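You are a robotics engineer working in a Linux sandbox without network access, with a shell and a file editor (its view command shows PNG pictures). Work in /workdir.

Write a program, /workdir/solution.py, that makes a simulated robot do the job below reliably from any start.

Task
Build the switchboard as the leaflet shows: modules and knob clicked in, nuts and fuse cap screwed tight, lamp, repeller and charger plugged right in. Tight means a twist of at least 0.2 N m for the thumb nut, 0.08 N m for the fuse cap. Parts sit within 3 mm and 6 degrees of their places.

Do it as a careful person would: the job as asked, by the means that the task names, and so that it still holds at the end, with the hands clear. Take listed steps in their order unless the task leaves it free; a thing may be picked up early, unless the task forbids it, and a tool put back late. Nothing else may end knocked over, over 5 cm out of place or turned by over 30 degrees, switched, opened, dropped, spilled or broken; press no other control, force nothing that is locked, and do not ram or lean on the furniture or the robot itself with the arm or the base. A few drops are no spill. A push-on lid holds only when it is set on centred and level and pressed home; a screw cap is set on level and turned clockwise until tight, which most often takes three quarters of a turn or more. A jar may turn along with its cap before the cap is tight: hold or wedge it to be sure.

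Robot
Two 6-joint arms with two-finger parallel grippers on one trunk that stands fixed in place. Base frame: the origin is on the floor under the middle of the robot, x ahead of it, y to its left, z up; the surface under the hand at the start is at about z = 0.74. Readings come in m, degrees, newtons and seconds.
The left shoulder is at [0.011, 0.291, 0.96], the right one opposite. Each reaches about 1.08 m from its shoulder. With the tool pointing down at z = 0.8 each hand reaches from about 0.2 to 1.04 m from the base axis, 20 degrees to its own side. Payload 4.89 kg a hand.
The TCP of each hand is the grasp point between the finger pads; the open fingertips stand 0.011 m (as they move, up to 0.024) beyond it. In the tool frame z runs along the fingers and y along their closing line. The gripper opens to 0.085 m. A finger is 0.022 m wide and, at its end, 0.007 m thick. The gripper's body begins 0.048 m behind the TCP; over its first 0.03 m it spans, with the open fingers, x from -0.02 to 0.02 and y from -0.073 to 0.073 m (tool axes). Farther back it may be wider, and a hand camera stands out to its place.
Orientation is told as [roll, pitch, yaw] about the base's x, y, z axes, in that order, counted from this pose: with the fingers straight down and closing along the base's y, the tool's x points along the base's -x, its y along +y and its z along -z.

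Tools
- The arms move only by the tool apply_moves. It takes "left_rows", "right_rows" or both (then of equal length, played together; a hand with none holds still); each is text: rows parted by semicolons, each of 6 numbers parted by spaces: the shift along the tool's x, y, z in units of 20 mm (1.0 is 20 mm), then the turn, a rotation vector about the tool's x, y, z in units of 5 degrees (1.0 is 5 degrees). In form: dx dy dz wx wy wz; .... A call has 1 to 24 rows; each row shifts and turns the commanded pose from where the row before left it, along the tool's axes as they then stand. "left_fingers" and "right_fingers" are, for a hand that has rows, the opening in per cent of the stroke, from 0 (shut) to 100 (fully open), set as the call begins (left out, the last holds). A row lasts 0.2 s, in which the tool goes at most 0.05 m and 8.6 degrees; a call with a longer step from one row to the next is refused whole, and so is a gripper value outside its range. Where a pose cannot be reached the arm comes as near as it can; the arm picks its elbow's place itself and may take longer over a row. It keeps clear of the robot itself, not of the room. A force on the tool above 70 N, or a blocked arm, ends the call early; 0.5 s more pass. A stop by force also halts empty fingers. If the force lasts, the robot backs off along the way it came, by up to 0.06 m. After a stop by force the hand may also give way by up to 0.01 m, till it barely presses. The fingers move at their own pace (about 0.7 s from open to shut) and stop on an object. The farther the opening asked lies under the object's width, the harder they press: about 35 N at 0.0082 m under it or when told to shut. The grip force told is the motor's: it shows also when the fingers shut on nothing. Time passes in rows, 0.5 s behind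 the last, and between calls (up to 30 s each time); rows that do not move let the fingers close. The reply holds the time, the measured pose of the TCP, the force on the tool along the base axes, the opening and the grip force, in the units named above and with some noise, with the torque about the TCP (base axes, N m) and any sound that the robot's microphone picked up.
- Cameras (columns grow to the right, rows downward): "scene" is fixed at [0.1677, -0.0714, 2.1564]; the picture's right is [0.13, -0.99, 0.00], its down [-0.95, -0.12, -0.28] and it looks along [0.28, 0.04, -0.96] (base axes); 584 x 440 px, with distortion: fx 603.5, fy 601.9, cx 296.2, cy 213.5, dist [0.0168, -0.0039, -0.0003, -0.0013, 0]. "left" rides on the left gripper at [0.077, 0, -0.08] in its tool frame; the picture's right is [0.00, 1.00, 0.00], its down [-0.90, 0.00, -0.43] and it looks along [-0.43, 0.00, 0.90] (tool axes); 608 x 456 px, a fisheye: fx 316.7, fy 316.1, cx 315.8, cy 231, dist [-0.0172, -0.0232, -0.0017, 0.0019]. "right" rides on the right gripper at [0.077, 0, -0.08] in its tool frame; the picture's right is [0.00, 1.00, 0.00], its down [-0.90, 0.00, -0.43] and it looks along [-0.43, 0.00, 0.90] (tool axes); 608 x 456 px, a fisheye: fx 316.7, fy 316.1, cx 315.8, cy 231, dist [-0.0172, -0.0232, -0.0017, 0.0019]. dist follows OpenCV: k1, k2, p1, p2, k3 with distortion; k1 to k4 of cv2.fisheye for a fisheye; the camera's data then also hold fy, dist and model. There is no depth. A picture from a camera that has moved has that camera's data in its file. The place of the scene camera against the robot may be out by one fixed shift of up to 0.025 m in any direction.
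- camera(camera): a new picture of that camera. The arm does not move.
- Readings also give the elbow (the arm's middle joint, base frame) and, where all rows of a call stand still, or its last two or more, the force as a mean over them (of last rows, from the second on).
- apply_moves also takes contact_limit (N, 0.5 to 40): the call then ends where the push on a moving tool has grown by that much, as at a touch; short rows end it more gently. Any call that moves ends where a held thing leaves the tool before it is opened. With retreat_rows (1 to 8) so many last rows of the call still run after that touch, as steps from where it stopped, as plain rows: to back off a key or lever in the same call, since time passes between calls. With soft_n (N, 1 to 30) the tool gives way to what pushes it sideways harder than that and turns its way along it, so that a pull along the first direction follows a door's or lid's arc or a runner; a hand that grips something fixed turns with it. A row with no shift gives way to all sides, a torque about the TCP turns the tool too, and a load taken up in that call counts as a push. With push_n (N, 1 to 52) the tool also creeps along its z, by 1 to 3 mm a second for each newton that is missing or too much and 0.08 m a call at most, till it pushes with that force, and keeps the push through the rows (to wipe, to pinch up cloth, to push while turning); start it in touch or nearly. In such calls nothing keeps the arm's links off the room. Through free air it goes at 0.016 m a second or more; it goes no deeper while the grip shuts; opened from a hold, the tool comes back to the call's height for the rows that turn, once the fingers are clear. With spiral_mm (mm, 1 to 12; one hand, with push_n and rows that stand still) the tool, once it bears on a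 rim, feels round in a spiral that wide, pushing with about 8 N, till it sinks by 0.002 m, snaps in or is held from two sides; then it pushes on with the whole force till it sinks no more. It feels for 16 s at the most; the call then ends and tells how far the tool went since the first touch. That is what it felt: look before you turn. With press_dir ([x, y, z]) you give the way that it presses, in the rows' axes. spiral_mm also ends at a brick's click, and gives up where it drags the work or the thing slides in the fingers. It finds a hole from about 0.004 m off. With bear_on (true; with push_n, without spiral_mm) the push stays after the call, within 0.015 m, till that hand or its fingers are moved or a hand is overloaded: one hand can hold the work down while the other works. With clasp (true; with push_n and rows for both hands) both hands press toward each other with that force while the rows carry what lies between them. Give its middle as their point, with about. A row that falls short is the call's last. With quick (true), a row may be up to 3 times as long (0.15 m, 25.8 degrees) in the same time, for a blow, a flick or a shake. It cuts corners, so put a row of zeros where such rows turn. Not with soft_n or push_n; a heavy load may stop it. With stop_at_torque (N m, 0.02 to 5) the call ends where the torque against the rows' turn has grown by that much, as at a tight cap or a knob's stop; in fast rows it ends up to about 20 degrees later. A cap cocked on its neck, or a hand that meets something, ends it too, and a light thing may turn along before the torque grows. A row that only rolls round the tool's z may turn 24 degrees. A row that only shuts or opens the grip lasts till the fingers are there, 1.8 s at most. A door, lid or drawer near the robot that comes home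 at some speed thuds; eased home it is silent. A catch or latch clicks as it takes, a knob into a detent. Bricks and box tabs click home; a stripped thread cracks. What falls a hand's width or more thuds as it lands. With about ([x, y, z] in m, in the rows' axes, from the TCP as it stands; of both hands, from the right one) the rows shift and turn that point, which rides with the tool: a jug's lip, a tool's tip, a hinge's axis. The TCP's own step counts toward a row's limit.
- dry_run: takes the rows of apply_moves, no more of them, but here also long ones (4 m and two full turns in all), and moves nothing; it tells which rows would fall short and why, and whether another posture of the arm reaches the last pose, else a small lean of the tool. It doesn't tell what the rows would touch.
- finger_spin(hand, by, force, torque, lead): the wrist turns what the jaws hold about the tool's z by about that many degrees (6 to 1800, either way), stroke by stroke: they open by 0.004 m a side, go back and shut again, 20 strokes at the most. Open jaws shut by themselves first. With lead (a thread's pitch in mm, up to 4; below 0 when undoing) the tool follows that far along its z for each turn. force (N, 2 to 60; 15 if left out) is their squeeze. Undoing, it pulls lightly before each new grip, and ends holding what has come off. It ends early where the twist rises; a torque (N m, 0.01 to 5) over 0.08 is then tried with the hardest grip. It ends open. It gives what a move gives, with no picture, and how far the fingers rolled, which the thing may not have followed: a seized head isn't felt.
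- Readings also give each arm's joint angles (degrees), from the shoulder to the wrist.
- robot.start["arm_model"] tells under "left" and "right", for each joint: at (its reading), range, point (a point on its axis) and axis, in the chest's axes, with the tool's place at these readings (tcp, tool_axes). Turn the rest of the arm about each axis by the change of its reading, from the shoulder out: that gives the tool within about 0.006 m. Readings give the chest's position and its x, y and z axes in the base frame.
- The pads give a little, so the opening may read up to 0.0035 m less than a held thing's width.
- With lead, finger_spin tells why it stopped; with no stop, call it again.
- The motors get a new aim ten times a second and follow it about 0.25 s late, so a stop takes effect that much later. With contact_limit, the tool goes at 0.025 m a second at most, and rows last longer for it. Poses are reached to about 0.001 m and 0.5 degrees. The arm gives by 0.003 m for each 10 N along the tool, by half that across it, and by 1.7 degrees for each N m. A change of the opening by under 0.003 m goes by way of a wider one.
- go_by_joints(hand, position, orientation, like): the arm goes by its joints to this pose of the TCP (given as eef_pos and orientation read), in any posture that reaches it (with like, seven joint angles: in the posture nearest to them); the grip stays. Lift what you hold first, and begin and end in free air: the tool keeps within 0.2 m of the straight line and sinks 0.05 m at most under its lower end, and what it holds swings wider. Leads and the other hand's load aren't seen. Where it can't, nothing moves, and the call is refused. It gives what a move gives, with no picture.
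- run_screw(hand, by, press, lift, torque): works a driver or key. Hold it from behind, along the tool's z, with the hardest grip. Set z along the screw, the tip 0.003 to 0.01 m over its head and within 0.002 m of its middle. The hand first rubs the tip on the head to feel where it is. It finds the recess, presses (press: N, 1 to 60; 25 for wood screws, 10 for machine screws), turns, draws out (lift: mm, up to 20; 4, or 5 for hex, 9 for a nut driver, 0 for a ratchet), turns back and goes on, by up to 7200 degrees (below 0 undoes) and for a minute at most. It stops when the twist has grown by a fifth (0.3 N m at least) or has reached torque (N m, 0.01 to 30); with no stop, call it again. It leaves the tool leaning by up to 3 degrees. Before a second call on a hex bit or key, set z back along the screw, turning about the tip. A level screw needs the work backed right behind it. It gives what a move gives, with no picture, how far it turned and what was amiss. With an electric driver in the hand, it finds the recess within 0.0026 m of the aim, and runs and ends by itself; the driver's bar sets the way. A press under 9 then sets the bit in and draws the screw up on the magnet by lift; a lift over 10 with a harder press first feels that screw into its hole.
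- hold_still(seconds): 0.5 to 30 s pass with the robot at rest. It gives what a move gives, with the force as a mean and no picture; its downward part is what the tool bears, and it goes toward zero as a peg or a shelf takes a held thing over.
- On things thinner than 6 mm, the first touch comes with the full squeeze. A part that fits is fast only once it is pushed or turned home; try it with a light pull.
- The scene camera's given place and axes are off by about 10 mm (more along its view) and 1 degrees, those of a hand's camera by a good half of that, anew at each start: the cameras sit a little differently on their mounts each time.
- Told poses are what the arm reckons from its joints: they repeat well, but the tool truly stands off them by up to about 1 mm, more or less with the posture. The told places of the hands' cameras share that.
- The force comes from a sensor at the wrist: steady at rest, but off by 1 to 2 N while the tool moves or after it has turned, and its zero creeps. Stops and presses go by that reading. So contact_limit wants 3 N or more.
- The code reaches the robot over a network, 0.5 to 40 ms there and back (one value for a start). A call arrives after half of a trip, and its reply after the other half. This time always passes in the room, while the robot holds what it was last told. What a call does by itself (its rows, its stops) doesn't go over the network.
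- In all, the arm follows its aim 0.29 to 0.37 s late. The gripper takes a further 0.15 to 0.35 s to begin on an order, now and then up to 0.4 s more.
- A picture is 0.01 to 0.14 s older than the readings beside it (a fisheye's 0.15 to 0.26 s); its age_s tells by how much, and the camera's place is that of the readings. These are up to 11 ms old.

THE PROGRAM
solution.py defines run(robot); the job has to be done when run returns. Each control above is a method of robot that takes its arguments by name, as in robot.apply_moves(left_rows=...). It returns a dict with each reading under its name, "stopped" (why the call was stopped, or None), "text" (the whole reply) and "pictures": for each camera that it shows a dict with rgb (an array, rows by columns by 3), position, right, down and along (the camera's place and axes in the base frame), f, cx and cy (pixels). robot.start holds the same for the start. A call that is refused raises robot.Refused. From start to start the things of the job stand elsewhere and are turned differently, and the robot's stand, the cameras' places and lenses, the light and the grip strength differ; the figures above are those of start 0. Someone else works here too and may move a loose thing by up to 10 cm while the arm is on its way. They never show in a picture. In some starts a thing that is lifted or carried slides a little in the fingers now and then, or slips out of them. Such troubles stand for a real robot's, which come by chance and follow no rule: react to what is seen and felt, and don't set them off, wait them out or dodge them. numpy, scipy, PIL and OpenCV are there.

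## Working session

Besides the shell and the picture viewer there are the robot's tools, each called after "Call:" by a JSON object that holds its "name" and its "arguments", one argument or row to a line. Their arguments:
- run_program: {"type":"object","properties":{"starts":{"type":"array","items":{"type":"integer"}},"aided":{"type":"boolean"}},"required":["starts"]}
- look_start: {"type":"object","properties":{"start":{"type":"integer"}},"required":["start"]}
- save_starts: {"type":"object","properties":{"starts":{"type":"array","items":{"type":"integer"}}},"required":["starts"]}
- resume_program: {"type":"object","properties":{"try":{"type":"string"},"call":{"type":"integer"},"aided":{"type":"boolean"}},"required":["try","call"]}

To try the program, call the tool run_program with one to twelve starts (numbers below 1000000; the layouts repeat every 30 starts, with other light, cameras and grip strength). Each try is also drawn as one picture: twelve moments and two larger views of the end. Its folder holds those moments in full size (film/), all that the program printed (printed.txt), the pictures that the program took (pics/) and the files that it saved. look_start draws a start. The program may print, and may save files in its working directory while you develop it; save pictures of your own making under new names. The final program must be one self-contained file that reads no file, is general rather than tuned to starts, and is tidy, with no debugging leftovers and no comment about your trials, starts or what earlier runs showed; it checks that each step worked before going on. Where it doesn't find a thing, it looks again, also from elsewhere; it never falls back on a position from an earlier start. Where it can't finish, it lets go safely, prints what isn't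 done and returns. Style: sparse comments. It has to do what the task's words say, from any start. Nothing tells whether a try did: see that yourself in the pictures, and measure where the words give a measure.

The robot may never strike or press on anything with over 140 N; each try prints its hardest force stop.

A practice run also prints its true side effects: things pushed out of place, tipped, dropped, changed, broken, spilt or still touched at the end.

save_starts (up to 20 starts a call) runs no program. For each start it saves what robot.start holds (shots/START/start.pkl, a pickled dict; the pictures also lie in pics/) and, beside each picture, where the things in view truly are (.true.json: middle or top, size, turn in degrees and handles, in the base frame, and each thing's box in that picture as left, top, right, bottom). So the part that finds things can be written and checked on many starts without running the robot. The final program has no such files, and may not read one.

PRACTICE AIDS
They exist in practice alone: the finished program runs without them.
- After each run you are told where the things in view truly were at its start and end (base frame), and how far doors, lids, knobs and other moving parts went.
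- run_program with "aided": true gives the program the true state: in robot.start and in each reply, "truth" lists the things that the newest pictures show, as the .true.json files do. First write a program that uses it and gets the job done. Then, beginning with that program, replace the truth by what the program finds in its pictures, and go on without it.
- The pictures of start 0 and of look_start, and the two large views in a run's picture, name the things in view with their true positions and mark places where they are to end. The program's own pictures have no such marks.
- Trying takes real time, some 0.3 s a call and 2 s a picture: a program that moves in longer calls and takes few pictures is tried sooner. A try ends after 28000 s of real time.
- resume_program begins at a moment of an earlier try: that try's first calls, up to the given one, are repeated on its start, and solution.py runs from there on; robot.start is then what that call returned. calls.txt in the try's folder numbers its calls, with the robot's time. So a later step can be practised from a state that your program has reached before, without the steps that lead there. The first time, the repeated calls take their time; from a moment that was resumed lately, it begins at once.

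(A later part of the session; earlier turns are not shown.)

```bash
cd /workdir; cat src/cc_find.py
```

```text
# ---------------------------------------------------------------- finding things

LOOSE_FIT = (20, 12, 6, 3), (10, 10, 8, 4, 4, 4)
ROUGH_FIT = (12, 8, 5, 3), (5, 5, 5, 10, 10, 10)
GOOD_MATCH, FAIR_MATCH = 1.05, 0.85


def beyond_tray(things, points):
    return min(((np.abs(apply(inverse(t.pose), points)) - t.shape.solids[0].high)[..., :2].max(-1)
                for t in things if t.kind is TRAY), default=np.ones(np.shape(points)[:-1]))


def on_ground(things, points, floor=0.0):
    """Points set down on the bench or the tray, or on a floor so high above the bench."""
    points = np.array(points)
    points[..., 2] = BENCH_Z + np.maximum(floor, TRAY_THICK * MM * (beyond_tray(things, points) < 0))
    return points


def best_views(views, point, count):
    ring = point + 0.015 * np.array([EX, -EX, EY, -EY])
    merits = [(sample(v.free, v.project(ring)[None]).mean() - 0.4) * (unit(v.eye - point)[2] - 0.4) ** 0.5
              / norm(v.eye - point) if unit(v.eye - point)[2] > 0.5 else 0 for v in views]
    return [views[i] for i in np.argsort(merits)[::-1][:count] if merits[i] > 0]


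def unexplained(view, things):
    taken = np.zeros(view.size, np.uint8)
    for thing in things:
        for solid in thing.shape.solids * (thing.kind is not TRAY):
            rows, columns = np.nonzero(view.cover(apply(thing.pose, solid.edges[:, :3])))
            if thing.kind is LEAFLET:
                same = np.isfinite(first_depth([thing], view.eye, view.rays(np.c_[columns, rows])))
            else:
                same = view.votes(view.image[rows, columns])[:, solid.colour] > -0.5
            taken[rows[same], columns[same]] = 1
    return view.free * (1 - cv2.dilate(taken, np.ones((3, 3), np.uint8)))


def likely_spots(kinds, views, masks, xs, ys, floor, count, any_way):
    kind = min(kinds, key=lambda k: k.shape.radius)
    colours = list({c for k in kinds for c in k.skin_colours} - {WOOD, ANY, *(() if any_way else (WHITE, DARK))}
                   | {kind.colour})
    size = kind.shape.radius * (0.45 if kind.large else 0.25) / (xs[1] - xs[0])
    spots = plane(xs, ys, BENCH_Z + floor + 0.004 + min(0.03, 0.8 * kind.shape.corners[:, 2].max()))
    total, weight = 0.0, 0.02
    for view in views:
        uv = view.project(spots)
        share = unit(view.eye - spots)[..., 2] ** 6
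        total += share * sample(masks[view], uv) * view.votes_at(uv)[..., colours].max(-1).clip(0)
        weight += share * sample(view.free, uv)
    level = ndimage.gaussian_filter(total / weight, size)
    peaks = (level == ndimage.maximum_filter(level, int(3 * size) + 2)) & (level > (0.06 if kind.large else 0.15))
    return spots[peaks][np.argsort(-level[peaks])[:count]]


def match(kind, poses, views, masks, spot, span):
    """Slides each pose of a kind about a spot on the ground. Gives its best sum of votes (mm2) and place."""
    steps = int(span / kind.cell)
    points = np.einsum('oij,pj->opi', poses[:, :3, :3], kind.skin, optimize=True) + poses[:, None, :3, 3]
    origin = spot - EZ * points[0, :, 2].min()
    middle = origin[2]
    points = (points + origin).astype(np.float32)
    colours = np.unique(kind.skin_colours)
    scores = 0.0
    for view in views:
        eye = view.eye.astype(np.float32)
        scale = np.float32(middle - eye[2]) / np.minimum(points[..., 2] - eye[2], 0.55 * (middle - eye[2]))
        cells = np.rint((eye[:2] - spot[:2] + (points[..., :2] - eye[:2]) * scale[..., None]) / kind.cell).astype(int)
        half = min(np.abs(cells).max(), 40)
        size = 2 * half + 1
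        cells = cells.clip(-half, half) + half
        nearest = np.zeros(len(poses) * size * size, int)
        np.maximum.at(nearest, ((np.arange(len(poses))[:, None] * size + cells[..., 0]) * size + cells[..., 1]).ravel(),
                      ((scale * 1e5).astype(int) * 16 + kind.skin_colours).ravel())
        stencils = (nearest.reshape(len(poses), 1, -1) % 16 == colours[:, None]).astype(np.float32)
        line = np.arange(-half - steps, half + steps + 1) * kind.cell
        uv = view.project(plane(spot[0] + line, spot[1] + line, middle))
        votes = view.votes_at(uv)[..., colours] * sample(masks[view], uv)[..., None]
        windows = np.lib.stride_tricks.sliding_window_view(votes, (size, size), (0, 1))
        scores += stencils.reshape(len(poses), -1) @ windows.reshape((2 * steps + 1) ** 2, -1).T
    places = (np.array(np.divmod(scores.argmax(1), 2 * steps + 1)).T - steps) * kind.cell
    return [(score * (kind.cell / MM) ** 2 / len(views), shift(*place) @ shift(*origin) @ T)
            for score, place, T in zip(scores.max(1), places, poses)]


def judge(thing, views, others):
    """The sum (mm2 a view) and the mean of the votes for a thing's colours where it should show."""
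    if thing.kind is FUSE and not isinstance(views[0], Change):
        axis = apply(thing.pose, np.outer(np.arange(2, 25, 2), EZ) * MM)[None]
        speck, free = np.concatenate([[sample(m, v.project(axis))[0] for m in specks(v, others)] for v in views], 1)
        total = speck.clip(0, 0.5) @ free * 2 + 0.6 * (thing.foot > BENCH_Z + 12 * MM)
        return total, total / (free.sum() + 1)
    total = area = 0.0
    for view in views:
        reach = norm(thing.centre - view.eye)
        uv = view.project(apply(thing.pose, thing.kind.skin))
        low, high = uv.min(0).clip(0, view.size[::-1]), uv.max(0).clip(0, view.size[::-1])
        pitch = max(1.0, np.sqrt(np.prod(high - low) / (12000 if thing.kind.large else 2500)))
        uv = plane(*(np.arange(a, b + pitch, pitch) for a, b in zip(low, high)), 0)[..., :2]
        free = sample(view.free, uv) > 0.9
        rays, votes = view.rays(uv[free]), view.votes_at(uv)[free]
        depth, which, _ = thing.shape.cast(apply(inverse(thing.pose), view.eye), rays @ thing.pose[:3, :3])
        hit = np.flatnonzero(which >= 0)
        hit = hit[first_depth([t for t in others if t.kind is not TRAY], view.eye, rays[hit]) > depth[hit] + MM]
        colours = np.full(free.shape, NOTHING)
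        colours[free] = thing.shape.colours[which]
        mixed = ndimage.maximum_filter(colours, 3) > ndimage.minimum_filter(colours, 3, mode='constant', cval=NOTHING)
        sizes = np.where(mixed[free][hit], 0.3, 1) * (pitch * reach / view.focal[0] / MM) ** 2
        total += votes[hit, colours[free][hit]] @ sizes
        area += sizes.sum()
    return total / len(views), total / (area + 20)


def refine(thing, views, others, reaches=(8, 5, 3), spread=(4, 4, 3, 6, 6, 8)):
    thing.pose, thing.support = fit(thing.shape, thing.pose, views, spread, reaches, others)
    total, thing.likeness = judge(thing, views, others)
    thing.merit = total * (0.2 + thing.support)
    return thing


def plausible(things, bar):
    good = [t for t in things if min(t.likeness, t.support) > bar / 3 and t.likeness + t.support > bar]
    return sorted(good, key=lambda t: -t.merit)


def tell_from_twin(thing, views, others):
    def edges(T):
        found = [e for view in views if (e := Edges(view, thing.shape, T, 3, others)).count]
        return sum(e.length @ ((e.strength * np.exp(-0.25 * e.offset ** 2)).max(1) - 0.3) for e in found)

    def dark_mouth(T):
        rim, total = thing.shape.solids[-1].corners, 0.0
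        for view in views:
            facing = T[:3, 2] @ unit(T[:3, 3] - view.eye)
            uv = view.project(apply(T, [0.6 * rim, rim + 1.3 * MM * unit(rim)]))
            if facing > 0.2 and sample(view.free, uv).min() > 0.9:
                inner, outer = sample(view.image, uv).mean(-1) + 3
                total += facing * (np.log(np.percentile(outer, 30) / np.percentile(inner, 20)) - 0.22)
        return total

    if thing.kind.twin is not None:
        marks = dark_mouth if thing.kind in (KNOB, CAP) else edges
        thing.pose = max(thing.pose, thing.pose @ thing.kind.twin, key=marks)


def guesses(kinds, views, masks, others, spots, span, any_way=False):
    large = kinds[0].large
    rough = []
    for kind, spot in itertools.product(kinds, spots if views else ()):
        for poses in kind.tumbles if any_way else kind.rests:
            found = sorted(match(kind, poses, views, masks, spot, span), key=lambda f: -f[0])
            other = [f for f in found if abs(wrap(gap(f[1], found[0][1])[1], 180 if len(poses) < 24 else 360)) > 50]
            rough += [(score, Thing(kind, T)) for score, T in found[:1] + other[:1]]
    rough.sort(key=lambda r: -r[0])
    if any_way and not large:
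        rough = list(itertools.islice((r for r in rough if not any(overlap(r[1], t, 3 * MM) for t in others)), 25))
    style = LOOSE_FIT if large else ROUGH_FIT if any_way else ()
    fine = [refine(thing, views, others, *style) for score, thing in rough[:25 if any_way else 7]
            if score > 0.7 * rough[0][0] > 0]
    return sorted(fine, key=lambda t: -t.merit)


def around(point, reach=0.2):
    return point[:2] - reach, point[:2] + reach


def lines(low, high, pitch):
    return [np.arange(a + 0.01, b - 0.01, pitch) for a, b in zip(low, high)]


def find(kinds, views, others, low, high, any_way=False, bar=GOOD_MATCH):
    wanted, found = list(kinds), []
    for colour in (CREAM, GREY, WOOD, RED, GREEN, YELLOW, BRASS, WHITE, BLUE, DARK):
        tried = []
        while group := list(dict.fromkeys(k for k in wanted if k.colour == colour)):
            known = others + found
            masks = {view: unexplained(view, known) for view in views}
            count = sum(k.colour == colour for k in wanted) + 4
            pitch, span, shown = (0.008, 0.1, 5) if group[0].large else (0.004, 0.025, 4)
            spots = [s for s in likely_spots(group, views, masks, *lines(low, high, pitch), 0, count, any_way)
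                     if all(norm(s - t) > 0.006 for t in tried)]
            tried += spots
            things = [t for s in spots for t in
                      guesses(group, best_views(views, s, shown), masks, known, [on_ground(known, s)], span, any_way)]
            for thing in plausible(things, bar):
                inside = min(np.r_[thing.centre[:2] - low, high - thing.centre[:2]]) > 0.015
                if thing.kind in wanted and inside and not any(overlap(thing, t) for t in others + found):
                    wanted.remove(thing.kind)
                    found.append(thing)
            if len(known) == len(others + found):
                break
    if FUSE in wanted:
        found += find_fuse(views, others + found, low, high)[:1]
    return found


def find_fallen(kind, views, others, low, high, hints):
    """Looks for a thing that may lie any way up and at any height. hints are poses worth trying."""
    masks = {view: view.free for view in views}
    pitch, span = (0.008, 0.08) if kind.large else (0.002, 0.02)
    spots = [on_ground(others, spot, floor) for floor in np.arange(0, 0.085, 0.025 if kind.large else 0.01)
             for spot in likely_spots([kind], views, masks, *lines(low, high, pitch), floor, 2, True)]
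    spots += [spot + (0.2 - drop) * EZ for spot in spots
              if (drop := first_depth(others, spot + 0.2 * EZ, -EZ[None])[0]) < 1]
    found = guesses([kind], views, masks, others, spots, span, True)
    found += [refine(Thing(kind, T), views, others, *ROUGH_FIT) for T in hints]
    found = [refine(t, views, others, (5, 3)) for t in found]
    return max((t for t in found if t.likeness > 0.33 and t.support > 0.55 and borne(t, others)),
               key=lambda t: t.merit * t.support, default=None)


def depths(a, b):
    return -b.shape.distance(apply(inverse(b.pose) @ a.pose, a.kind.skin))


def overlap(a, b, deeper=0.0):
    return b.kind is not TRAY and (depths(a, b) > deeper).mean() > 0.1


def borne(thing, others):
    """Whether a thing lies on something, and not deep in it."""
    depth = max(BENCH_Z - thing.foot, *(depths(thing, t).max() for t in others))
    return depth > (-0.025 if thing.kind.large else -0.004) and not any(overlap(thing, t, 2 * MM) for t in others)


def specks(view, things):
    """How much each pixel is grey and unlike all round it, and which pixels no known thing covers."""
    level = np.log(view.image / view.arm.white.astype(np.float32) + 0.03)
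    light, warmth = level.mean(-1), cv2.GaussianBlur(level[..., 0] - level[..., 1], (0, 0), 1)
    looks = np.array([light / 0.1, warmth / 0.02])
    radius = 0.014 * view.focal[0] / (view.eye[2] - BENCH_Z)
    ring = [np.roll(looks, (round(radius * np.cos(a)), round(radius * np.sin(a))), (1, 2)) - looks
            for a in np.arange(24) * np.pi / 12]
    contrast = np.inf
    for a, b in zip(ring, ring[1:] + ring[:1]):
        share = np.clip((a * (a - b)).sum(0) / (((a - b) ** 2).sum(0) + 1e-6), 0, 1)
        contrast = np.minimum(contrast, ((a + share * (b - a)) ** 2).sum(0))
    grey = (np.abs(warmth - 0.08) < 0.17) & (light > -1.2)
    uv = plane(*(np.arange(0.5, size, 2) for size in light.shape), 0)[..., 1::-1]
    rays = view.rays(uv.reshape(-1, 2))
    height = view.eye[2] + rays[:, 2] * np.minimum(first_depth(things, view.eye, rays), 9)
    covered = cv2.resize((height > BENCH_Z + 10 * MM).reshape(uv.shape[:2]).astype(np.uint8), light.shape[::-1])
    return contrast / (contrast + 1) * grey, view.free * (1 - cv2.dilate(covered, np.ones((5, 5), np.uint8)))


def find_fuse(views, others, low, high):
    """The places where the specks of all views line up as a standing or lying fuse, the likeliest first."""
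    maps = [specks(view, others) for view in views]
    xs, ys = lines(low, high, 1.5 * MM)
    feet = on_ground(others, plane(xs, ys, 0))

    def layer(height):
        total = weight = 0.0
        for view, (speck, free) in zip(views, maps):
            uv = view.project(feet + height * MM * EZ)
            share = sample(free, uv) * unit(view.eye - feet)[..., 2].clip(0.45, 0.8) ** 4
            total, weight = total + share * sample(speck, uv), weight + share
        level = (total / (weight + 0.4)).astype(np.float32)
        return level - cv2.GaussianBlur(level, (0, 0), 8 * MM / (xs[1] - xs[0]))

    layers = [layer(height) for height in (3, 10, 17, 24)]
    poses, scores = [np.eye(4)], [np.mean(layers, 0)]
    for yaw in range(0, 180, 15):
        poses.append(shift(z=3 * MM) @ turn(EZ, yaw) @ turn(EY, 90) @ shift(*-FUSE.shape.centre))
        along = [ndimage.shift(layers[0], poses[-1][:2, 2] * step * MM / (xs[1] - xs[0]), order=1)
                 for step in (-19, 19, -10, -5, 0, 5, 10)]
        scores.append(np.mean(along[2:], 0) - np.mean(along[:2], 0).clip(0))
    best = np.max(scores, 0)
    peaks = np.argwhere((best == ndimage.maximum_filter(best, 15)) & (best > 0.15))
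    found = []
    for i, j in sorted(peaks, key=lambda p: -best[tuple(p)])[:12]:
        fuse = Thing(FUSE, shift(*feet[i, j]) @ poses[np.argmax([s[i, j] for s in scores])])
        room = min(t.shape.distance(apply(inverse(t.pose), fuse.centre)) for t in others if t.kind is not TRAY)
        if room > 0:
            seen = best_views(views, fuse.centre, 4)
            fuse.pose, support = fit(fuse.shape, fuse.pose, seen, (2, 2, 1, 1, 1, 5), (4, 3), others)
            if fuse.tilt > 45:  # a long edge fits as well further along
                support -= 0.6 * max(fit(fuse.shape, fuse.pose @ shift(z=s * 0.025), seen, [0.3] * 6, [3], others)[1]
                                     for s in SIDES)
            fuse.merit = best[i, j] * np.clip(support, 0, 0.75) ** 2 * min(1, 0.5 + room / 0.04)
            found.append(fuse)
    return sorted((t for t in found if t.merit > 0.06), key=lambda t: -t.merit)


def seen_votes(views, points, colour):
    """The mean vote of the views for a colour at each point, and whether any of them shows it."""
    total = weight = 0.0
    for view in views:
        uv = view.project(points)
        share = sample(view.free, uv) * unit(view.eye - points)[..., 2] ** 2
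        total, weight = total + share * view.votes_at(uv)[..., colour], weight + share
    return total / (weight + 0.02), weight > 0.1


def find_leaflet(views):
    foot = [(-72, y, 10) for y in np.linspace(-205, 205, 16)]
    margin = foot + [(-75 + 0.577 * z, s * 206, z + 6) for z in (15, 35, 55, 75) for s in SIDES]
    beside = [(-88, y, 0) for _, y, _ in foot] + [(x, s * 222, 0) for x in (-75, -70, -65) for s in SIDES]
    spots = plane(np.arange(0.6, 1.15, 0.004), np.arange(-0.4, 0.4, 0.005), BENCH_Z).reshape(-1, 1, 3)
    score = sum(seen_votes(views, spots + np.array(points) * MM, colour)[0].sum(1)
                for points, colour in ((margin, WHITE), (beside, BENCH)))
    leaflet = Thing(LEAFLET, shift(*spots[score.argmax(), 0]))
    return refine(leaflet, views, [], (12, 6, 3), (10, 10, 0.3, 0.1, 0.1, 3))


def bench_corner(views, low):
    """The near right corner of the bench, which is no farther out than low: where it ends in the dark."""
    xs, ys = lines(low - 0.04, low + BENCH_SIZE + 0.1, 0.003)
    dark, seen = seen_votes(views, plane(xs, ys, BENCH_Z), DARK)
    beyond = [((dark > 0) & seen).sum(axis) > 0.6 * seen.sum(axis) + 10 for axis in (1, 0)]
    return np.array([line[off & (line < line.mean())].max(initial=end)
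                     for line, off, end in zip((xs, ys), beyond, low)])


def holds_fuse(holder, view):
    """Whether the mouth of the fuse module is lighter than the wall below it; empty, it is darker."""
    mouth = apply(holder.pose, holder.shape.solids[-1].corners).mean(0)
    wall = mouth + (8 * unit((view.eye - mouth) * (1, 1, 0)) - 3 * EZ) * MM
    light = sample(view.image, view.project(np.array([[mouth, wall]])))[0].mean(-1)
    return light[0] > 0.85 * light[1]
```

```bash
cd /workdir; cat src/f_look.py; cat dev/t34.py
```

```text
# ---------------------------------------------------------------- looking round

LEFT_STATIONS = [camera_at((x, y, BENCH_Z + 0.35), 0, 78) for x, y in ((0.62, 0), (0.62, 0.32), (0.4, 0.32), (0.4, 0))]
RIGHT_STATIONS = [camera_at((x, y, BENCH_Z + 0.29), 0, 76 if x < 0.7 else 68)
                  for x, y in ((0.36, -0.4), (0.55, -0.4), (0.74, -0.4), (0.74, -0.2), (0.55, -0.2), (0.36, -0.2))]


class Lookout:
    """Takes the hand cameras round and keeps the knowledge of the bench up to date."""

    def __init__(self, robot):
        self.robot, self.bench = robot, Bench()
        self.left, self.right = Arm(robot, 'left'), Arm(robot, 'right')
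        self.doubts, self.struck_out, self.phantoms = [], [], []
        self.box_in_doubt, self.wary, self.noted, self.bar = False, False, None, GOOD_MATCH

    def go(self, arm, goal, opening=None):
        for _ in range(2):
            if not arm.send(self.bench.route(arm, goal, opening or 0) + [goal] * 2, opening):
                raise Trouble(arm.reply['stopped'])
            arm.aim = arm.tool.copy()
            if gap(arm.tool, goal)[0] < 6 * MM:
                return
        raise Trouble('the arm fell short')

    def look_from(self, arm, T):
        self.go(arm, T, STROKE)
        return arm.look()

    def park(self, arm):
        self.go(arm, tool_at((0.4, 0.5 if arm is self.left else -0.34, 1.05)))

    def viewpoint(self, arm, point, yaws, distance):
        balls = hand_balls(round(STROKE), 0)
        for extra, yaw, dip in itertools.product((0, 0.02, 0.05, 0.09), yaws, (60, 48, 75, 38)):
            T = camera_on(point, distance + extra, yaw, dip)
            if (moved(T, balls)[:, 2].min() > BENCH_Z + 0.085
                    and self.bench.strain(arm, T, balls, self.bench.things, 0.012) is not None):
                return T, yaw
        raise Trouble('no place to look from')

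    def viewpoints(self, arm, point, distance):
        ahead = heading(point - arm.base)
        first, yaw = self.viewpoint(arm, point, ahead + np.array([45, 0, 90, -30, -60]), distance)
        second, _ = self.viewpoint(arm, point, yaw + np.array([-90, -70, -120, 90, -45, 45]), distance)
        return first, second

    def look_at(self, arm, point, distance):
        return [self.look_from(arm, T) for T in self.viewpoints(arm, point, distance)]

    def calibrate(self, arm, views):
        """Finds how the camera sits on the hand, from the box seen from three sides."""
        case = self.bench.the(BOX)
        ahead = heading(case.centre - arm.base)
        for yaws in ((-90, -60, -30), (0, -15, 15), (90, 60, 30)):
            views = [self.look_from(arm, self.viewpoint(arm, case.centre, ahead + np.array(yaws), 0.23)[0])] + views
        for reaches in ((12, 8, 5, 3), (3, 3)):
            start = on_bench(case.pose)
            case.pose, support = fit(case.shape, start, views, (3, 3, 0.3, 0.1, 0.1, 2), reaches, mount=True)
            find_fingers(views)
            tell_from_twin(case, views, [])
        case.pose = on_bench(case.pose)
        return support > 0.5

    def scan(self, arm, stations, earlier=None):
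        bench, mount = self.bench, arm.mount
        for offset in (shift(), shift(0.08, -0.04, 0.07), shift(0.03, 0.06, 0.03)):
            with contextlib.suppress(Trouble):
                arm.mount = mount
                views = [self.look_from(arm, offset @ T) for T in stations]
                find_fingers(views)
                arm.white = bench_colour(views)
                if earlier:
                    bench.low = bench_corner(earlier + views, bench.low)
                else:
                    bench.things = [find_leaflet(views)]
                    bench.things += find([BOX], views, bench.things, bench.low, bench.high)
                if bench.the(BOX) and self.calibrate(arm, views):
                    self.park(arm)
                    return views
        raise Trouble('there is no good sight of the box')

    def survey(self):
        def found(kinds, views):
            return find(kinds, views, bench.things, bench.low, bench.high)

        bench = self.bench
        wide = self.scan(self.left, LEFT_STATIONS)
        near = self.scan(self.right, RIGHT_STATIONS, wide)
        bench.things += found([COVER, GRID], wide)
        higher = [up(T, 60) for T in RIGHT_STATIONS]
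        bench.things += found([TRAY], near) or found([TRAY], self.scan(self.right, higher, wide))
        bench.things += found([step.kind for step in STEPS if not step.kind.large], near)

    def review(self, arm, point):
        """Looks round a point: strikes out what is gone from there and looks for what is missing.

        When wary, it also looks afresh for what matches poorly, and keeps that only if nothing better turns up.
        """
        bench, large, unsure = self.bench, arm is self.left, []
        views = self.look_at(arm, np.r_[point[:2], BENCH_Z], 0.36 if large else 0.29)
        for thing in bench.loose():
            seen = best_views(views, thing.centre, 2)
            if thing.kind.large == large and len(seen) == 2 and norm((thing.centre - point)[:2]) < 0.15:
                likeness = judge(thing, seen, bench.but(thing))[1]
                if likeness < 0.15:
                    bench.things.remove(thing)
                elif self.wary and likeness < 0.6 and not bench.over_box(thing):
                    unsure.append(thing)
        bench.things = bench.but(*unsure)
        low, high = np.clip(around(point), bench.low, bench.high)
        for any_way in (False, True):
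            wanted = [kind for kind in bench.missing().elements() if kind.large == large]
            bench.things += find(wanted, views, bench.things + self.phantoms, low, high, any_way, self.bar)
        for thing in unsure:
            if bench.missing()[thing.kind] and not any(overlap(thing, t) for t in bench.loose()):
                bench.things.append(thing)

    def note_box(self, arm):
        """Keeps views of the box as it is now, so as to tell later what has come to lie on it."""
        case = self.bench.the(BOX)
        views = self.look_at(arm, case.centre, 0.36 if arm is self.left else 0.27)
        self.sight_box(views)
        self.noted = views, case.pose

    def search_box(self, arm, step):
        """Looks for a step's part on the box and close by it."""
        bench, case = self.bench, self.bench.the(BOX)
        unsure = [t for t in bench.loose() if t.kind is step.kind and bench.over_box(t)]
        bench.things = bench.but(*unsure)
        if bench.missing()[step.kind]:
            earlier, then = self.noted
            views = [self.look_from(arm, case.pose @ inverse(then) @ view.tool) for view in earlier]
            if not step.kind.large:
                self.sight_box(views)
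            views = [Change(view, before, case.pose @ inverse(then)) for view, before in zip(views, earlier)]
            hints = [t.pose for t in unsure] + [up(case.pose @ seat_of(step), step.entry * s) for s in (0, 0.5, 1)]
            if thing := find_fallen(step.kind, views, bench.things, *around(case.centre), hints):
                bench.things.insert(0, thing)

    def strike_out(self, thing):
        """Gives up a thing's place. What fails twice at one spot only looks like it from afar."""
        self.bench.things.remove(thing)
        self.doubts.append(thing.centre)
        again = any(norm(t.centre - thing.centre) < 0.01 for t in self.struck_out)
        (self.phantoms if again else self.struck_out).append(thing)

    def study(self, arm, thing):
        """Looks closely at a thing from two sides. Gives the views, or None if it isn't there."""
        others, spot = self.bench.but(thing), thing.centre
        try:
            views = self.look_at(arm, spot, 0.24 if thing.kind.large else 0.19)
        except Trouble:
            return self.strike_out(thing)
        grounded, rivals = not self.bench.over_box(thing), [thing]
        if grounded and thing.kind is FUSE and (afresh := find_fuse(views, others, *around(spot, 0.05))):
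            rivals = afresh[:1] + rivals * bool(thing.tilt < 20)
        rivals = [refine(rival, views, others) for rival in rivals]
        if grounded and thing.kind is not FUSE:
            masks = {view: unexplained(view, others) for view in views}
            search = [thing.kind], views, masks, others, [on_ground(others, spot, thing.foot - BENCH_Z)]
            span = 0.06 if thing.kind.large else 0.015
            rivals += guesses(*search, span)
            if max(rivals, key=lambda t: t.merit).support < 0.55:
                rivals += guesses(*search, span, True)
        if not (rivals := plausible(rivals, self.bar)):
            return self.strike_out(thing)
        thing.pose = rivals[0].pose
        if thing.kind in (KNOB, CAP) and 50 < thing.tilt < 130:
            for end in heading(thing.pose[:3, 2]) + np.array([0, 180]):
                with contextlib.suppress(Trouble):
                    T, _ = self.viewpoint(arm, thing.centre, (end, end - 35, end + 35), 0.19)
                    views.append(self.look_from(arm, T))
        tell_from_twin(thing, views, others)
        thing.square_up(self.bench.the(BOX))
        if thing.kind is FUSE:
            thing.pose = shift(z=np.clip(on_ground(others, thing.centre)[2] - thing.foot, 0, 2 * MM)) @ thing.pose
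        return views

    def locate(self, arm, kind):
        side = np.sign(arm.base[1])
        places = [self.bench.the(BOX).centre, *plane((0.6, 0.4, 0.8), side * np.array([0.25, 0.45, 0.05, -0.15]),
                                                     BENCH_Z).transpose(1, 0, 2).reshape(-1, 3)]
        for _ in range(30):
            thing = next((t for t in self.bench.loose() if t.kind is kind), None)
            if self.doubts or (places and not thing):
                with contextlib.suppress(Trouble):
                    self.review(arm, (self.doubts or places).pop(0))
            elif thing and (views := self.study(arm, thing)):
                return thing, views
        self.phantoms, self.wary, self.bar = [], True, FAIR_MATCH
        raise Trouble(f'the {kind.name} is not to be found')

    def sight_box(self, views, *in_front):
        whole = self.bench.assembly()
        T, support = fit(whole.shape, whole.pose, views, (3, 3, 1, 0.01, 0.01, 1), (12, 8, 5, 3), in_front)
        self.box_in_doubt = support < 0.35
        if self.box_in_doubt:
            raise Trouble('the box is not where it was')
        self.bench.move_box(T)

    def find_box(self, arm):
        bench, whole = self.bench, self.bench.assembly()
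        views = self.look_at(arm, whole.centre, 0.38)
        others = [t for t in bench.things if t.seat is None]
        for found in find([whole.kind], views, others, *around(whole.centre)):
            bench.move_box(on_bench(found.pose))
        self.sight_box(self.look_at(arm, bench.the(BOX).centre, 0.26))
from rs import *
def tones(t,v,others):
    uv=v.project(apply(t.pose,t.kind.skin));lo,hi=uv.min(0),uv.max(0)
    uv=plane(np.arange(lo[0],hi[0]),np.arange(lo[1],hi[1]),0)[...,:2];rays=v.rays(uv.reshape(-1,2))
    d,w,_=t.shape.cast(apply(inverse(t.pose),v.eye),rays@t.pose[:3,:3])
    c=np.where(w>=0,t.shape.colours[w],-1).reshape(uv.shape[:2]);rgb=sample(v.image,uv);vo=v.votes(rgb);lv=rgb/v.arm.white+.03
    X=np.stack([np.log(lv[...,0]/lv[...,1]),np.log(lv[...,2]/lv[...,1]),np.log(lv.mean(-1))],-1)
    for k in np.unique(c[c>=0]):
        m=ndimage.binary_erosion(c==k,iterations=2)
        if m.sum()>20:print('     col',k,m.sum(),np.round(np.median(X[m],0),3).tolist(),np.round(X[m].std(0),3).tolist(),'vote %.2f'%vo[m][:,k].mean())
if __name__=='__main__':
    j,F=resurvey('050_start401');b=j.bench;print(j.right.white,j.left.white,b.low)
    print([(t.kind.name,six(t.pose)[:3].round().tolist()) for t in b.loose()])
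    for cs,y in((143,145),-.199),((151,153),-.375),((159,161),-.155),((147,149),-.199):
        t=min(b.loose(),key=lambda t:norm(t.centre[:2]-(.703,y)));V=[rview(F[c],j.right) for c in cs]
        o=[x for x in b.but(t) if 'socket' not in x.kind.name];r=refine(copy.copy(t),V,o);print(cs,t.kind.name,'s%.2f l%.2f'%(r.support,r.likeness))
        for v in V:tones(r,v,o)
    for c,box in(207,(230,40,400,200)),(641,(280,40,430,140)),(197,(120,40,250,170)):
        v=rview(F[c],j.right);lv=(v.image[box[1]:box[3],box[0]:box[2]]/j.right.white+.03).reshape(-1,3)
        X=np.c_[np.log(lv[:,0]/lv[:,1]),np.log(lv[:,2]/lv[:,1]),np.log(lv.mean(-1))]
        for a in np.arange(-.8,.2,.2):
            m=abs(X[:,2]-a)<.1
            if m.sum()>50:print('bench',c,np.round(np.median(X[m],0),3).tolist(),np.round(X[m].std(0),3).tolist())
```

```bash
cd /workdir; cat src/g_job.py; cat dev/rs.py; cat dev/tsurvey.py; nproc
```

```text
# ---------------------------------------------------------------- the job

# The squeeze (N), the twist to ask for and the least that will do (N m).
TIGHTEN = {NUT: (40, 0.32, 0.23), CAP: (22, 0.16, 0.11)}
TOUCH, FEEL, HOME = 4, 8, 24  # N
# Heights over the seat (mm): from which a part slides in by itself, and under which it can't be on the rim.
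SLIDES_IN, SURELY_IN = {FUSE: 6}, {FUSE: 2.5, NUT: 4.5}


def entered(step, height):
    return height < SLIDES_IN.get(step.kind, 4 if step.kind.large else step.entry - 2) * MM


def begun(step, thing, place):
    turned = gap(thing.pose, place)[1] if thing.kind.period else thing.tilt
    off = (thing.pose - place)[:3, 3]
    return norm(off[:2]) < 2.5 * MM and turned < 8 and entered(step, off[2]) and off[2] < 8 * MM


class Job(Lookout):
    def __init__(self, robot):
        super().__init__(robot)
        self.done = {}

    def grip(self, arm, thing, plan, views):
        grasp, before = plan.grasp, thing.pose
        self.bench.tried.append(grasp)
        self.go(arm, up(before @ grasp.pose, 35), grasp.width + 2 * plan.slack)
        view, others = arm.look(), self.bench.but(thing)
        last = refine(copy.copy(thing), [view], others, (8, 5, 3), (3, 3, 0.5, 1, 1, 5))
        if last.support + max(last.likeness, 0) / 3 < 0.33 or norm(last.centre - thing.centre) > 4 * MM:
            raise Trouble(f'the {thing.kind.name} has moved')
        refine(thing, views + [view] * 2, others, (5, 3))
        thing.square_up(self.bench.the(BOX))
        posture = arm.posture(thing.pose @ grasp.pose)
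        if gap(before, thing.pose)[1] > 8 or not posture or self.bench.clearance(posture[1], others) < 0:
            thing.pose = shift(*thing.centre - apply(before, thing.shape.centre)) @ before
        T = thing.pose @ grasp.pose
        arm.settle(up(T, 28))
        arm.move(T, contact_limit=6)
        if gap(arm.tool, T)[0] > 3 * MM:
            if not self.bench.over_box(thing):
                self.wary = True
                self.doubts.append(thing.centre)
            raise Trouble('something is in the way of the fingers')
        arm.fingers(0)
        if abs(arm.width - grasp.width) > 4:
            raise Trouble(f'the fingers missed the {thing.kind.name}')
        off = inverse(arm.tool) @ T
        arm.held, arm.hold = thing, pose(rotation(rotvec(off) * EY), off[:3, 3] * (1, 0, 1)) @ inverse(grasp.pose)
        arm.taken_from = thing.pose

    def let_go(self, arm, slack):
        arm.held = None
        arm.fingers(arm.width + 2 * slack)
        arm.rest()
        arm.lift(55)

    def set_down(self, arm, place, slack):
        thing = arm.held
        arm.lift(30)
        self.go(arm, up(place, 40) @ inverse(arm.hold))
        arm.move(up(arm.aim, -47), 0.003, contact_limit=3.5)
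        thing.pose = arm.tool @ arm.hold
        self.let_go(arm, slack)

    def check_hold(self, arm, view, trust):
        """Measures how the part lies in the fingers: as it was taken, sunk a little, or slid any way."""
        thing, start = arm.held, arm.tool @ arm.hold
        firm = fit(thing.shape, start, [view], (0.4, 0.3, 0.1, 0.05, 0.1, 0.1), (8, 5, 3), axes=arm.tool)
        sunk = fit(thing.shape, start, [view], (0.1, 0.1, 5, 0.1, 0.1, 0.1), (14, 8, 5, 3))
        slid = fit(thing.shape, start, [view], (5, 0.3, 5, 0.05, 8, 0.1), (24, 14, 8, 5, 3), axes=arm.tool)
        (thing.pose, support), _ = max((firm, 0), (sunk, 0.025), (slid, trust), key=lambda f: f[0][1] - f[1])
        arm.hold = inverse(arm.tool) @ thing.pose
        if support < 0.3 and thing.kind is not FUSE:
            raise Trouble(f'the {thing.kind.name} lies askew in the fingers')

    def take_aim(self, arm, step, seat, trust):
        """Holds the part over its seat and looks at both. Gives the pose where it belongs."""
        bench, host = self.bench, self.bench.the(step.host)
        arm.lift(30)
        self.go(arm, up(bench.the(BOX).pose @ seat, step.entry + 12) @ inverse(arm.hold))
        view = arm.look()
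        self.check_hold(arm, view, trust)
        self.sight_box([view], arm.held)
        local = inverse(host.seat) @ seat
        mouth = host.shape.near(up(local, step.entry)[:3, 3], step.kind.shape.radius + 0.02)
        seen, _ = fit(mouth, host.pose, [view], (0.5, 0.5, 0.05, 0.01, 0.01, 0.1), (4, 3), bench.but(host))
        play = ((seen - host.pose) @ local)[:2, 3].clip(-0.7 * MM, 0.7 * MM)
        return shift(*play) @ host.pose @ local

    def insert(self, arm, step, place):
        """Lowers the part and feels it into its seat. Tells whether it has entered."""
        def height():
            return 0 if arm.clicked else (arm.tool @ arm.hold - place)[2, 3]

        arm.settle(up(place, step.entry + 5) @ inverse(arm.hold))
        arm.clicked = False
        arm.move(up(arm.aim, -step.entry - 9), 0.003, contact_limit=TOUCH)
        if height() > SURELY_IN.get(step.kind, 6) * MM:
            arm.press(FEEL, spiral_mm=4)
        guided = 'two sides' in (arm.reply['stopped'] or '')
        return entered(step, height() - guided * 1.5 * MM)

    def bring_in(self, arm, step, seat):
        thing = arm.held
        for trust in (0.1 if step.kind.large else 0.2, 0.1, 0.1):
            place = self.take_aim(arm, step, seat, trust)
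            lowest = up(place, SLIDES_IN.get(step.kind, 0) + 2) @ inverse(arm.hold)
            if not self.bench.ways(arm, lowest, round(arm.width), [1], self.bench.but(thing), -MM):
                raise Trouble(f'the {thing.kind.name} has slid too far in the fingers')
            if self.insert(arm, step, place):
                return
        raise Trouble(f'the {thing.kind.name} does not go in')

    def tighten(self, arm, kind, place):
        def spin(by, force, torque):
            twist = arm.spin(by, force, torque)
            arm.move(tool_at((*arm.tool[:2, 3], level), split_lean(arm.tool)[1]))
            return twist

        arm.held = None
        squeeze, ample, least = TIGHTEN[kind]
        level = up(place @ grasps(kind, True)[0].pose, 2)[2, 3]
        for _ in range(5):
            if spin(800, 15, 0.08) and any(spin(45, squeeze, torque) >= least for torque in (ample, ample, least)):
                return
        raise Trouble(f'the {kind.name} does not come tight')

    def prod(self, arm, thing):
        """Presses on top of a part with the shut fingertips, if they can get at it."""
        tips = Grasp(tool_at(thing.shape.corners[:, 2].max() * EZ), 0, 0, 0)
        turns = [thing.pose @ turn(EZ, yaw) for yaw in range(0, 360, 90)]
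        _, place, slack = self.bench.best_place(arm, tips, turns, self.bench.but(thing))
        if slack:
            arm.fingers(0)
            self.go(arm, up(place @ tips.pose, 25))
            arm.move(up(arm.aim, -30), 0.003, contact_limit=TOUCH)
            if gap(arm.tool, place @ tips.pose)[0] < 12 * MM:
                arm.press(HOME + 4)
            arm.lift(40)

    def clicks_owed(self, *parts):
        """How many catches, of the fitted parts and these, have not been heard to take, or have let go since."""
        return sum(t.kind in CLICKING for t in (*parts, *self.done.values())) - self.left.clicks - self.right.clicks

    def press_home(self, arm, thing):
        """Presses a part, then those round it, while clicks are owed. Tells whether the part itself is fast."""
        def loose():
            return thing.kind in CLICKING and not arm.clicked and self.clicks_owed(thing) > 0

        for part in sorted((thing, *self.done.values()), key=lambda t: norm(t.centre - thing.centre)):
            if part.kind in (*CLICKING, CAP) and self.clicks_owed(thing) > (part is not thing and loose()):
                self.prod(arm, part)
        return not loose()

    def sits(self, thing, seat, views):
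        self.sight_box(views, thing)
        if thing.kind is FUSE:
            return all(holds_fuse(self.bench.the(FUSE_MODULE), view) for view in views)
        due, others = Thing(thing.kind, self.bench.the(BOX).pose @ seat), self.bench.but(thing)
        seen = refine(copy.copy(due), views, others, (12, 8, 5, 3), (0.05, 0.05, 1, 1, 1, 1))
        if thing.kind is GRID:
            tell_from_twin(seen, views, others)
        off = (seen.centre - due.centre) / MM
        return seen.support > 0.3 and off[2] < 2.2 and norm(off) < 4 and gap(seen.pose, due.pose)[1] < 5

    def accept(self, arm, step, thing, seat):
        view = arm.look()
        if self.press_home(arm, thing) and (self.sits(thing, seat, [view])
                                            or self.sits(thing, seat, self.look_at(arm, thing.centre, 0.22))):
            thing.pose, thing.seat, self.done[step] = self.bench.the(BOX).pose @ seat, seat, thing
        return step in self.done

    def fuse_fell_in(self, arm, step):
        bench, case, seat = self.bench, self.bench.the(BOX), seat_of(step)
        fuse = Thing(FUSE, case.pose @ seat)
        if self.sits(fuse, seat, self.look_at(arm, case.centre, 0.27)):
            bench.things = [*bench.but(bench.the(FUSE)), fuse]
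            fuse.seat, self.done[step] = seat, fuse
        return step in self.done

    def fit_in(self, arm, step, plan):
        thing, case = arm.held, self.bench.the(BOX)
        seat = min(step.kind.alike(seat_of(step)), key=lambda T: gap(case.pose @ T, plan.place)[1])
        on_thread = step.kind in TIGHTEN and begun(step, thing, case.pose @ seat)
        if not on_thread:
            self.bring_in(arm, step, seat)
        if step.kind in TIGHTEN:
            if not on_thread or (thing.pose - case.pose @ seat)[2, 3] > 3 * MM:
                arm.press(FEEL)
                arm.press(5, turn_by=min(120, 165 - arm.roll))
                arm.rest()
            thing.pose = case.pose @ seat
            self.tighten(arm, step.kind, thing.pose)
        elif step.kind is not FUSE:
            arm.press(FEEL if step.kind.large else HOME)
        thing.pose = case.pose @ seat
        self.let_go(arm, plan.leaving_slack if arm.held else 0)
        if not self.accept(arm, step, thing, seat):
            raise Trouble(f'the {thing.kind.name} is not home in its seat')

    def attempt(self, arm, step):
        bench, case = self.bench, self.bench.the(BOX)
        if self.box_in_doubt:
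            self.find_box(arm)
        if not self.noted:
            self.note_box(arm)
        elif step.kind is FUSE and self.fuse_fell_in(arm, step):
            return
        else:
            self.search_box(arm, step)
        thing, views = self.locate(arm, step.kind)
        places = step.kind.alike(up(case.pose @ seat_of(step), SLIDES_IN.get(step.kind, 0)))
        if entered_seats := [s for s in step.kind.alike(seat_of(step)) if begun(step, thing, case.pose @ s)]:
            if step.kind not in TIGHTEN and self.accept(arm, step, thing, entered_seats[0]):
                return
            places = [thing.pose]
        if plan := bench.plan(arm, thing, places, True):
            self.grip(arm, thing, plan, views)
            self.fit_in(arm, step, plan)
        elif plan := not (entered_seats or step.kind.large) and bench.detour(arm, thing, places):
            self.grip(arm, thing, plan, views)
            self.set_down(arm, plan.place, plan.leaving_slack)
        else:
            bench.things.append(bench.things.pop(bench.things.index(thing)))
            self.make_room(arm, thing)

    def make_room(self, arm, thing):
        """Sets aside the nearest loose neighbour of a thing, or else the thing itself."""
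        bench = self.bench
        for other in sorted(bench.loose(), key=lambda t: norm(t.centre - thing.centre))[1:] + [thing]:
            if norm(other.centre - thing.centre) < 0.1 and not other.kind.large and (views := self.study(arm, other)):
                if plan := bench.aside(arm, other):
                    self.grip(arm, other, plan, views)
                    return self.set_down(arm, plan.place, plan.leaving_slack)
        raise Trouble(f'the {thing.kind.name} cannot be taken')

    def recover(self, arm):
        with contextlib.suppress(Trouble):
            if arm.held:
                self.set_down(arm, *self.bench.refuge(arm))
                return
        if arm.held:
            with contextlib.suppress(Trouble):
                arm.move(up(arm.tool, -150), 0.004, contact_limit=TOUCH)
                arm.held.pose = arm.tool @ arm.hold
        if arm.lost:
            self.bench.things.remove(arm.lost)
            self.doubts += [arm.tool[:3, 3], arm.taken_from[:3, 3]]
            arm.lost = None
        with contextlib.suppress(Trouble):
            self.let_go(arm, 3)

    def carry_out(self, arm, step):
        self.wary, self.noted, self.bar, arm.clicked = False, None, GOOD_MATCH, False
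        self.bench.tried, self.bench.bad_sides = [], []
        for _ in range(14):
            trouble = f'the {step.kind.name} cannot be brought upright'
            try:
                self.attempt(arm, step)
            except (Trouble, self.robot.Refused) as error:
                trouble = error
                self.recover(arm)
            if step in self.done:
                return
        raise Trouble(trouble)

    def inspect(self):
        """Looks the board over, and counts as not done what has come out of its seat."""
        views = self.look_at(self.right, self.bench.the(COVER).centre, 0.25)
        for step, thing in list(self.done.items()):
            if step.kind in (NUT, KNOB, CAP, *PLUGS) and not self.sits(thing, thing.seat, views):
                self.done.pop(step).seat = None

    def work(self):
        to_do = [step for step in STEPS if step not in self.done]
        for arm, steps in itertools.groupby(to_do, lambda s: self.left if s.kind.large else self.right):
            for step in steps:
                self.carry_out(arm, step)
            if len(self.done) == len(STEPS):
                self.inspect()
            self.park(arm)

    def build(self):
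        self.survey()
        for _ in range(2):
            self.work()


def run(robot):
    job = Job(robot)
    try:
        job.build()
    except (Trouble, robot.Refused) as trouble:
        print(f'Stopped: {trouble}')
        for arm in (job.left, job.right):
            with contextlib.suppress(Trouble, robot.Refused):
                job.park(arm)
    left_over = [step.kind.name for step in STEPS if step not in job.done]
    print('Not fitted: ' + ', '.join(left_over) if left_over else 'All parts are fitted.')
    if job.clicks_owed() > 0:
        print(f'{job.clicks_owed()} of the fitted parts may not be clicked in.')
"""replays the survey of a clean run"""
from rc import *
import json,warnings;warnings.simplefilter('ignore')
def rview(f,arm,width=85.3):
    p=json.load(open(f[:-3]+'json'));p['rgb']=cv2.imread(f)[...,::-1].copy();p['width']=width;return mkview(p,arm)
def resurvey(run):
    F=files(run);it=iter(F.values());j=state('040_start120');j.bench=Bench()
    for a in j.left,j.right:a.mount=MOUNT.copy();a.white=np.full(3,120.)
    c=f'/tmp/{run}.pkl'
    if os.path.exists(c):
        th,j.bench.low,A=pickle.load(open(c,'rb'));j.bench.things=[Thing(KN[n],T) for n,T in th]
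        for a,(m,w) in zip((j.left,j.right),A):a.mount,a.white=m,w
    else:
        j.look_from=lambda arm,T:rview(next(it),arm);j.park=lambda a:None;j.survey()
        pickle.dump(([(t.kind.name,t.pose) for t in j.bench.things],j.bench.low,[(a.mount,a.white) for a in(j.left,j.right)]),open(c,'wb'))
    return j,F
if __name__=='__main__':
    j,F=resurvey('043_start162');b=j.bench;t=b.the(FUSE);print(six(t.pose),six(b.the(TRAY).pose),beyond_tray(b.things,t.centre))
    oth=[x for x in b.things if x.kind in(TRAY,KNOB,CAP,*PLUGS)];V=[rview(F[c],j.right) for c in(404,406)]
    for dz in 0,4,8:
        r=refine(Thing(FUSE,up(t.pose,dz)),V,oth);print(dz,six(r.pose),r.support,r.likeness,r.merit)
    for r in find_fuse(V,oth,*around(t.centre,.05)):print(six(r.pose),r.merit)
"""replays the survey's search on the pictures of recorded runs"""
from pv import *
def one(run):
    P=pics(run);C=pickle.load(open(f'/workdir/runs/{run}/chk.pkl','rb'))
    if 's0' not in C:return
    j=state(run,'s0');old=j.bench.things;n=sum(p['call']<=C['s0']['n'] for p in P)
    if n!=16:return print(run,'pics',n)
    V=[]
    for p in P[:16]:
        a=getattr(j,p['arm']);V.append(pview(dict(p,mount=a.mount,white=a.white)))
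    wide,near=V[:4],V[7:13];low=bench_corner(wide+near,np.array([.2,-.7]));th=old[:2];t0=time.time()
    for kinds,views in (([COVER,GRID],wide),([TRAY],near),([s.kind for s in STEPS if not s.kind.large],near)):th=th+find(kinds,views,th,low,low+BENCH_SIZE)
    msg=[]
    if norm(low-j.bench.low)>.004:msg.append(f'low {low}')
    b=Bench();b.things=th
    msg+=['MISSING '+k.name for k in b.missing().elements()]
    for t in th[2:]:
        d=min((norm(o.centre-t.centre) for o in old if o.kind is t.kind),default=1)
        if d>.004:msg.append(f'{t.kind.name} moved {d*1e3:.0f} to {(t.centre*1e3).round()}')
        if t.kind is not FUSE and t.support+t.likeness<1.15:msg.append(f'({t.kind.name} s{t.support:.2f} l{t.likeness:.2f})')
    print(run,'%.0fs'%(time.time()-t0),'; '.join(msg))
colour_table()
runs=sys.argv[1:] or [f.split('/')[-2] for f in sorted(glob.glob('/workdir/runs/0*_start*/pics.pkl')) if f.split('/')[-2]>='028']
pmap(one,runs)
2
```

```bash
cd /workdir/dev; time python t34.py; cat rc.py; ls -d ../*/0[45]* 2>/dev/null | head -100 | xargs -n1 basename | tr '\n' ' '
```

```text
[100.87 142.43 141.44] [122.6  128.27 106.62] [ 0.31 -0.57]
[('cover', [773.0, 320.0, 762.0]), ('grid', [479.0, 294.0, 755.0]), ('red socket', [789.0, -245.0, 748.0]), ('repeller', [920.0, -263.0, 755.0]), ('lamp', [866.0, -180.0, 765.0]), ('thumb nut', [630.0, -249.0, 748.0]), ('thumb nut', [489.0, -167.0, 740.0]), ('white socket', [789.0, -170.0, 749.0]), ('switch', [703.0, -375.0, 748.0]), ('dimmer', [703.0, -331.0, 748.0]), ('pilot light', [703.0, -287.0, 748.0]), ('switch', [703.0, -155.0, 748.0]), ('switch', [703.0, -199.0, 748.0]), ('fuse module', [703.0, -243.0, 748.0]), ('knob', [780.0, -432.0, 741.0]), ('black socket', [789.0, -320.0, 749.0]), ('charger', [889.0, -421.0, 751.0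]), ('fuse cap', [647.0, -313.0, 749.0]), ('fuse', [653.0, -449.0, 740.0])]
(143, 145) switch s0.63 l0.29
     col 2 2961 [0.03400000184774399, 0.012000000104308128, -0.17000000178813934] [0.017999999225139618, 0.03999999910593033, 0.289000004529953] vote 0.47
     col 4 516 [-0.125, -0.04800000041723251, -1.9160000085830688] [0.02800000086426735, 0.024000000208616257, 0.10599999874830246] vote 0.28
     col 2 2852 [0.023000000044703484, 0.0010000000474974513, -0.382999986410141] [0.023000000044703484, 0.026000000536441803, 0.13199999928474426] vote 0.07
     col 4 147 [-0.05299999937415123, -0.06599999964237213, -1.8830000162124634] [0.03500000014901161, 0.03099999949336052, 0.15000000596046448] vote 0.79
(151, 153) switch s0.62 l0.14
     col 2 3048 [0.024000000208616257, 0.009999999776482582, -0.2150000035762787] [0.01600000075995922, 0.026000000536441803, 0.11400000005960464] vote 0.09
     col 2 3028 [0.023000000044703484, 0.00800000037997961, -0.34200000762939453] [0.026000000536441803, 0.027000000700354576, 0.1289999932050705] vote 0.13
     col 4 358 [-0.0, -0.04800000041723251, -1.6649999618530273] [0.020999999716877937, 0.027000000700354576, 0.06700000166893005] vote 0.92
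(159, 161) switch s0.58 l0.29
     col 2 2981 [0.03200000151991844, 0.014000000432133675, -0.24500000476837158] [0.017999999225139618, 0.03999999910593033, 0.2709999978542328] vote 0.29
     col 4 527 [-0.1340000033378601, -0.04600000008940697, -1.965000033378601] [0.02800000086426735, 0.019999999552965164, 0.08399999886751175] vote 0.25
     col 2 2809 [0.02800000086426735, -0.003000000026077032, -0.28999999165534973] [0.02500000037252903, 0.02800000086426735, 0.13099999725818634] vote 0.24
     col 4 108 [-0.024000000208616257, -0.09799999743700027, -1.7890000343322754] [0.028999999165534973, 0.02800000086426735, 0.20100000500679016] vote 0.86
(147, 149) switch s0.73 l0.60
     col 2 1397 [0.0430000014603138, 0.04100000113248825, 0.13099999725818634] [0.02199999988079071, 0.05700000002980232, 0.35600000619888306] vote 0.77
     col 4 287 [-0.05000000074505806, -0.14000000059604645, -2.005000114440918] [0.03099999949336052, 0.02800000086426735, 0.0729999989271164] vote 0.77
     col 2 1329 [0.02800000086426735, 0.010999999940395355, -0.23000000417232513] [0.020999999716877937, 0.023000000044703484, 0.15199999511241913] vote 0.38
     col 4 99 [-0.08399999886751175, -0.03799999877810478, -1.9359999895095825] [0.04500000178813934, 0.041999999433755875, 0.16099999845027924] vote 0.57
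bench 207 [0.26499998569488525, -0.3140000104904175, -0.8339999914169312] [0.12399999797344208, 0.13699999451637268, 0.061000000685453415]
bench 207 [-0.028999999165534973, -0.03099999949336052, -0.5260000228881836] [0.024000000208616257, 0.02199999988079071, 0.020999999716877937]
bench 207 [-0.02199999988079071, -0.02199999988079071, -0.40799999237060547] [0.07400000095367432, 0.07599999755620956, 0.057999998331069946]
bench 207 [-0.013000000268220901, -0.008999999612569809, -0.19900000095367432] [0.006000000052154064, 0.004999999888241291, 0.05700000002980232]
bench 207 [-0.0010000000474974513, -0.0010000000474974513, 0.007000000216066837] [0.004999999888241291, 0.004000000189989805, 0.03999999910593033]
bench 641 [-0.04899999871850014, -0.010999999940395355, -0.7139999866485596] [0.00800000037997961, 0.007000000216066837, 0.03999999910593033]
bench 641 [-0.04399999976158142, -0.006000000052154064, -0.6690000295639038] [0.00800000037997961, 0.00800000037997961, 0.05700000002980232]
bench 641 [-0.03200000151991844, -0.0010000000474974513, -0.4819999933242798] [0.004999999888241291, 0.004999999888241291, 0.013000000268220901]
bench 197 [-0.02800000086426735, -0.029999999329447746, -0.5180000066757202] [0.006000000052154064, 0.006000000052154064, 0.013000000268220901]
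bench 197 [-0.026000000536441803, -0.023000000044703484, -0.45100000500679016] [0.006000000052154064, 0.007000000216066837, 0.057999998331069946]
bench 197 [-0.014999999664723873, -0.007000000216066837, -0.2199999988079071] [0.004999999888241291, 0.004999999888241291, 0.05400000140070915]
bench 197 [-0.012000000104308128, -0.003000000026077032, -0.07000000029802322] [0.004000000189989805, 0.003000000026077032, 0.024000000208616257]
"""rc.py RUN_startS cols scale x0,y0,x1,y1 call ...  raw pictures of a clean run by call number"""
from lib import *
def files(run):
    C=[int(l.split()[0]) for l in open(f'/workdir/runs/{run}/calls.txt') if l.strip().endswith('camera')]
    F=sorted(glob.glob(f'/workdir/runs/{run}/pics/*.png'),key=lambda f:int(f.split('/')[-1].split('_')[0]))[3:]
    return dict(zip(C,F))
if __name__=='__main__':
    F=files(sys.argv[1]);x0,y0,x1,y1=map(int,sys.argv[4].split(','))
    mont([gam(cv2.imread(F[int(c)]))[y0:y1,x0:x1] for c in sys.argv[5:]],int(sys.argv[2]),'/workdir/view/a.png',float(sys.argv[3]),sys.argv[5:])
040_start120 040_start128 040_start134 040_start135 040_start136 040_start138 040_start140 040_start143 041_start1002 041_start1003 041_start1005 041_start1007 041_start1009 041_start1011 041_start1012 041_start1016 042_start1020 042_start1022 042_start1023 042_start1026 042_start1027 042_start1030 042_start1039 042_start1045 043_start152 043_start153 043_start156 043_start157 043_start159 043_start160 043_start162 043_start163 044_start1057 044_start1060 044_start1062 045_start167 045_start169 045_start171 045_start172 045_start175 045_start176 045_start178 045_start192 046_start211 046_start214 046_start215 046_start221 046_start234 046_start237 046_start239 046_start240 047_start248 047_start250 047_start254 047_start255 047_start256 047_start258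 047_start260 047_start263 048_start302 048_start303 048_start306 048_start307 048_start309 048_start312 048_start313 048_start322 049_start347 049_start349 049_start351 049_start355 049_start356 049_start358 049_start361 049_start364 050_start395 050_start401 050_start403 050_start414 050_start417 050_start419 050_start420 050_start432 
real	0m1.212s
user	0m1.061s
sys	0m0.139s
```

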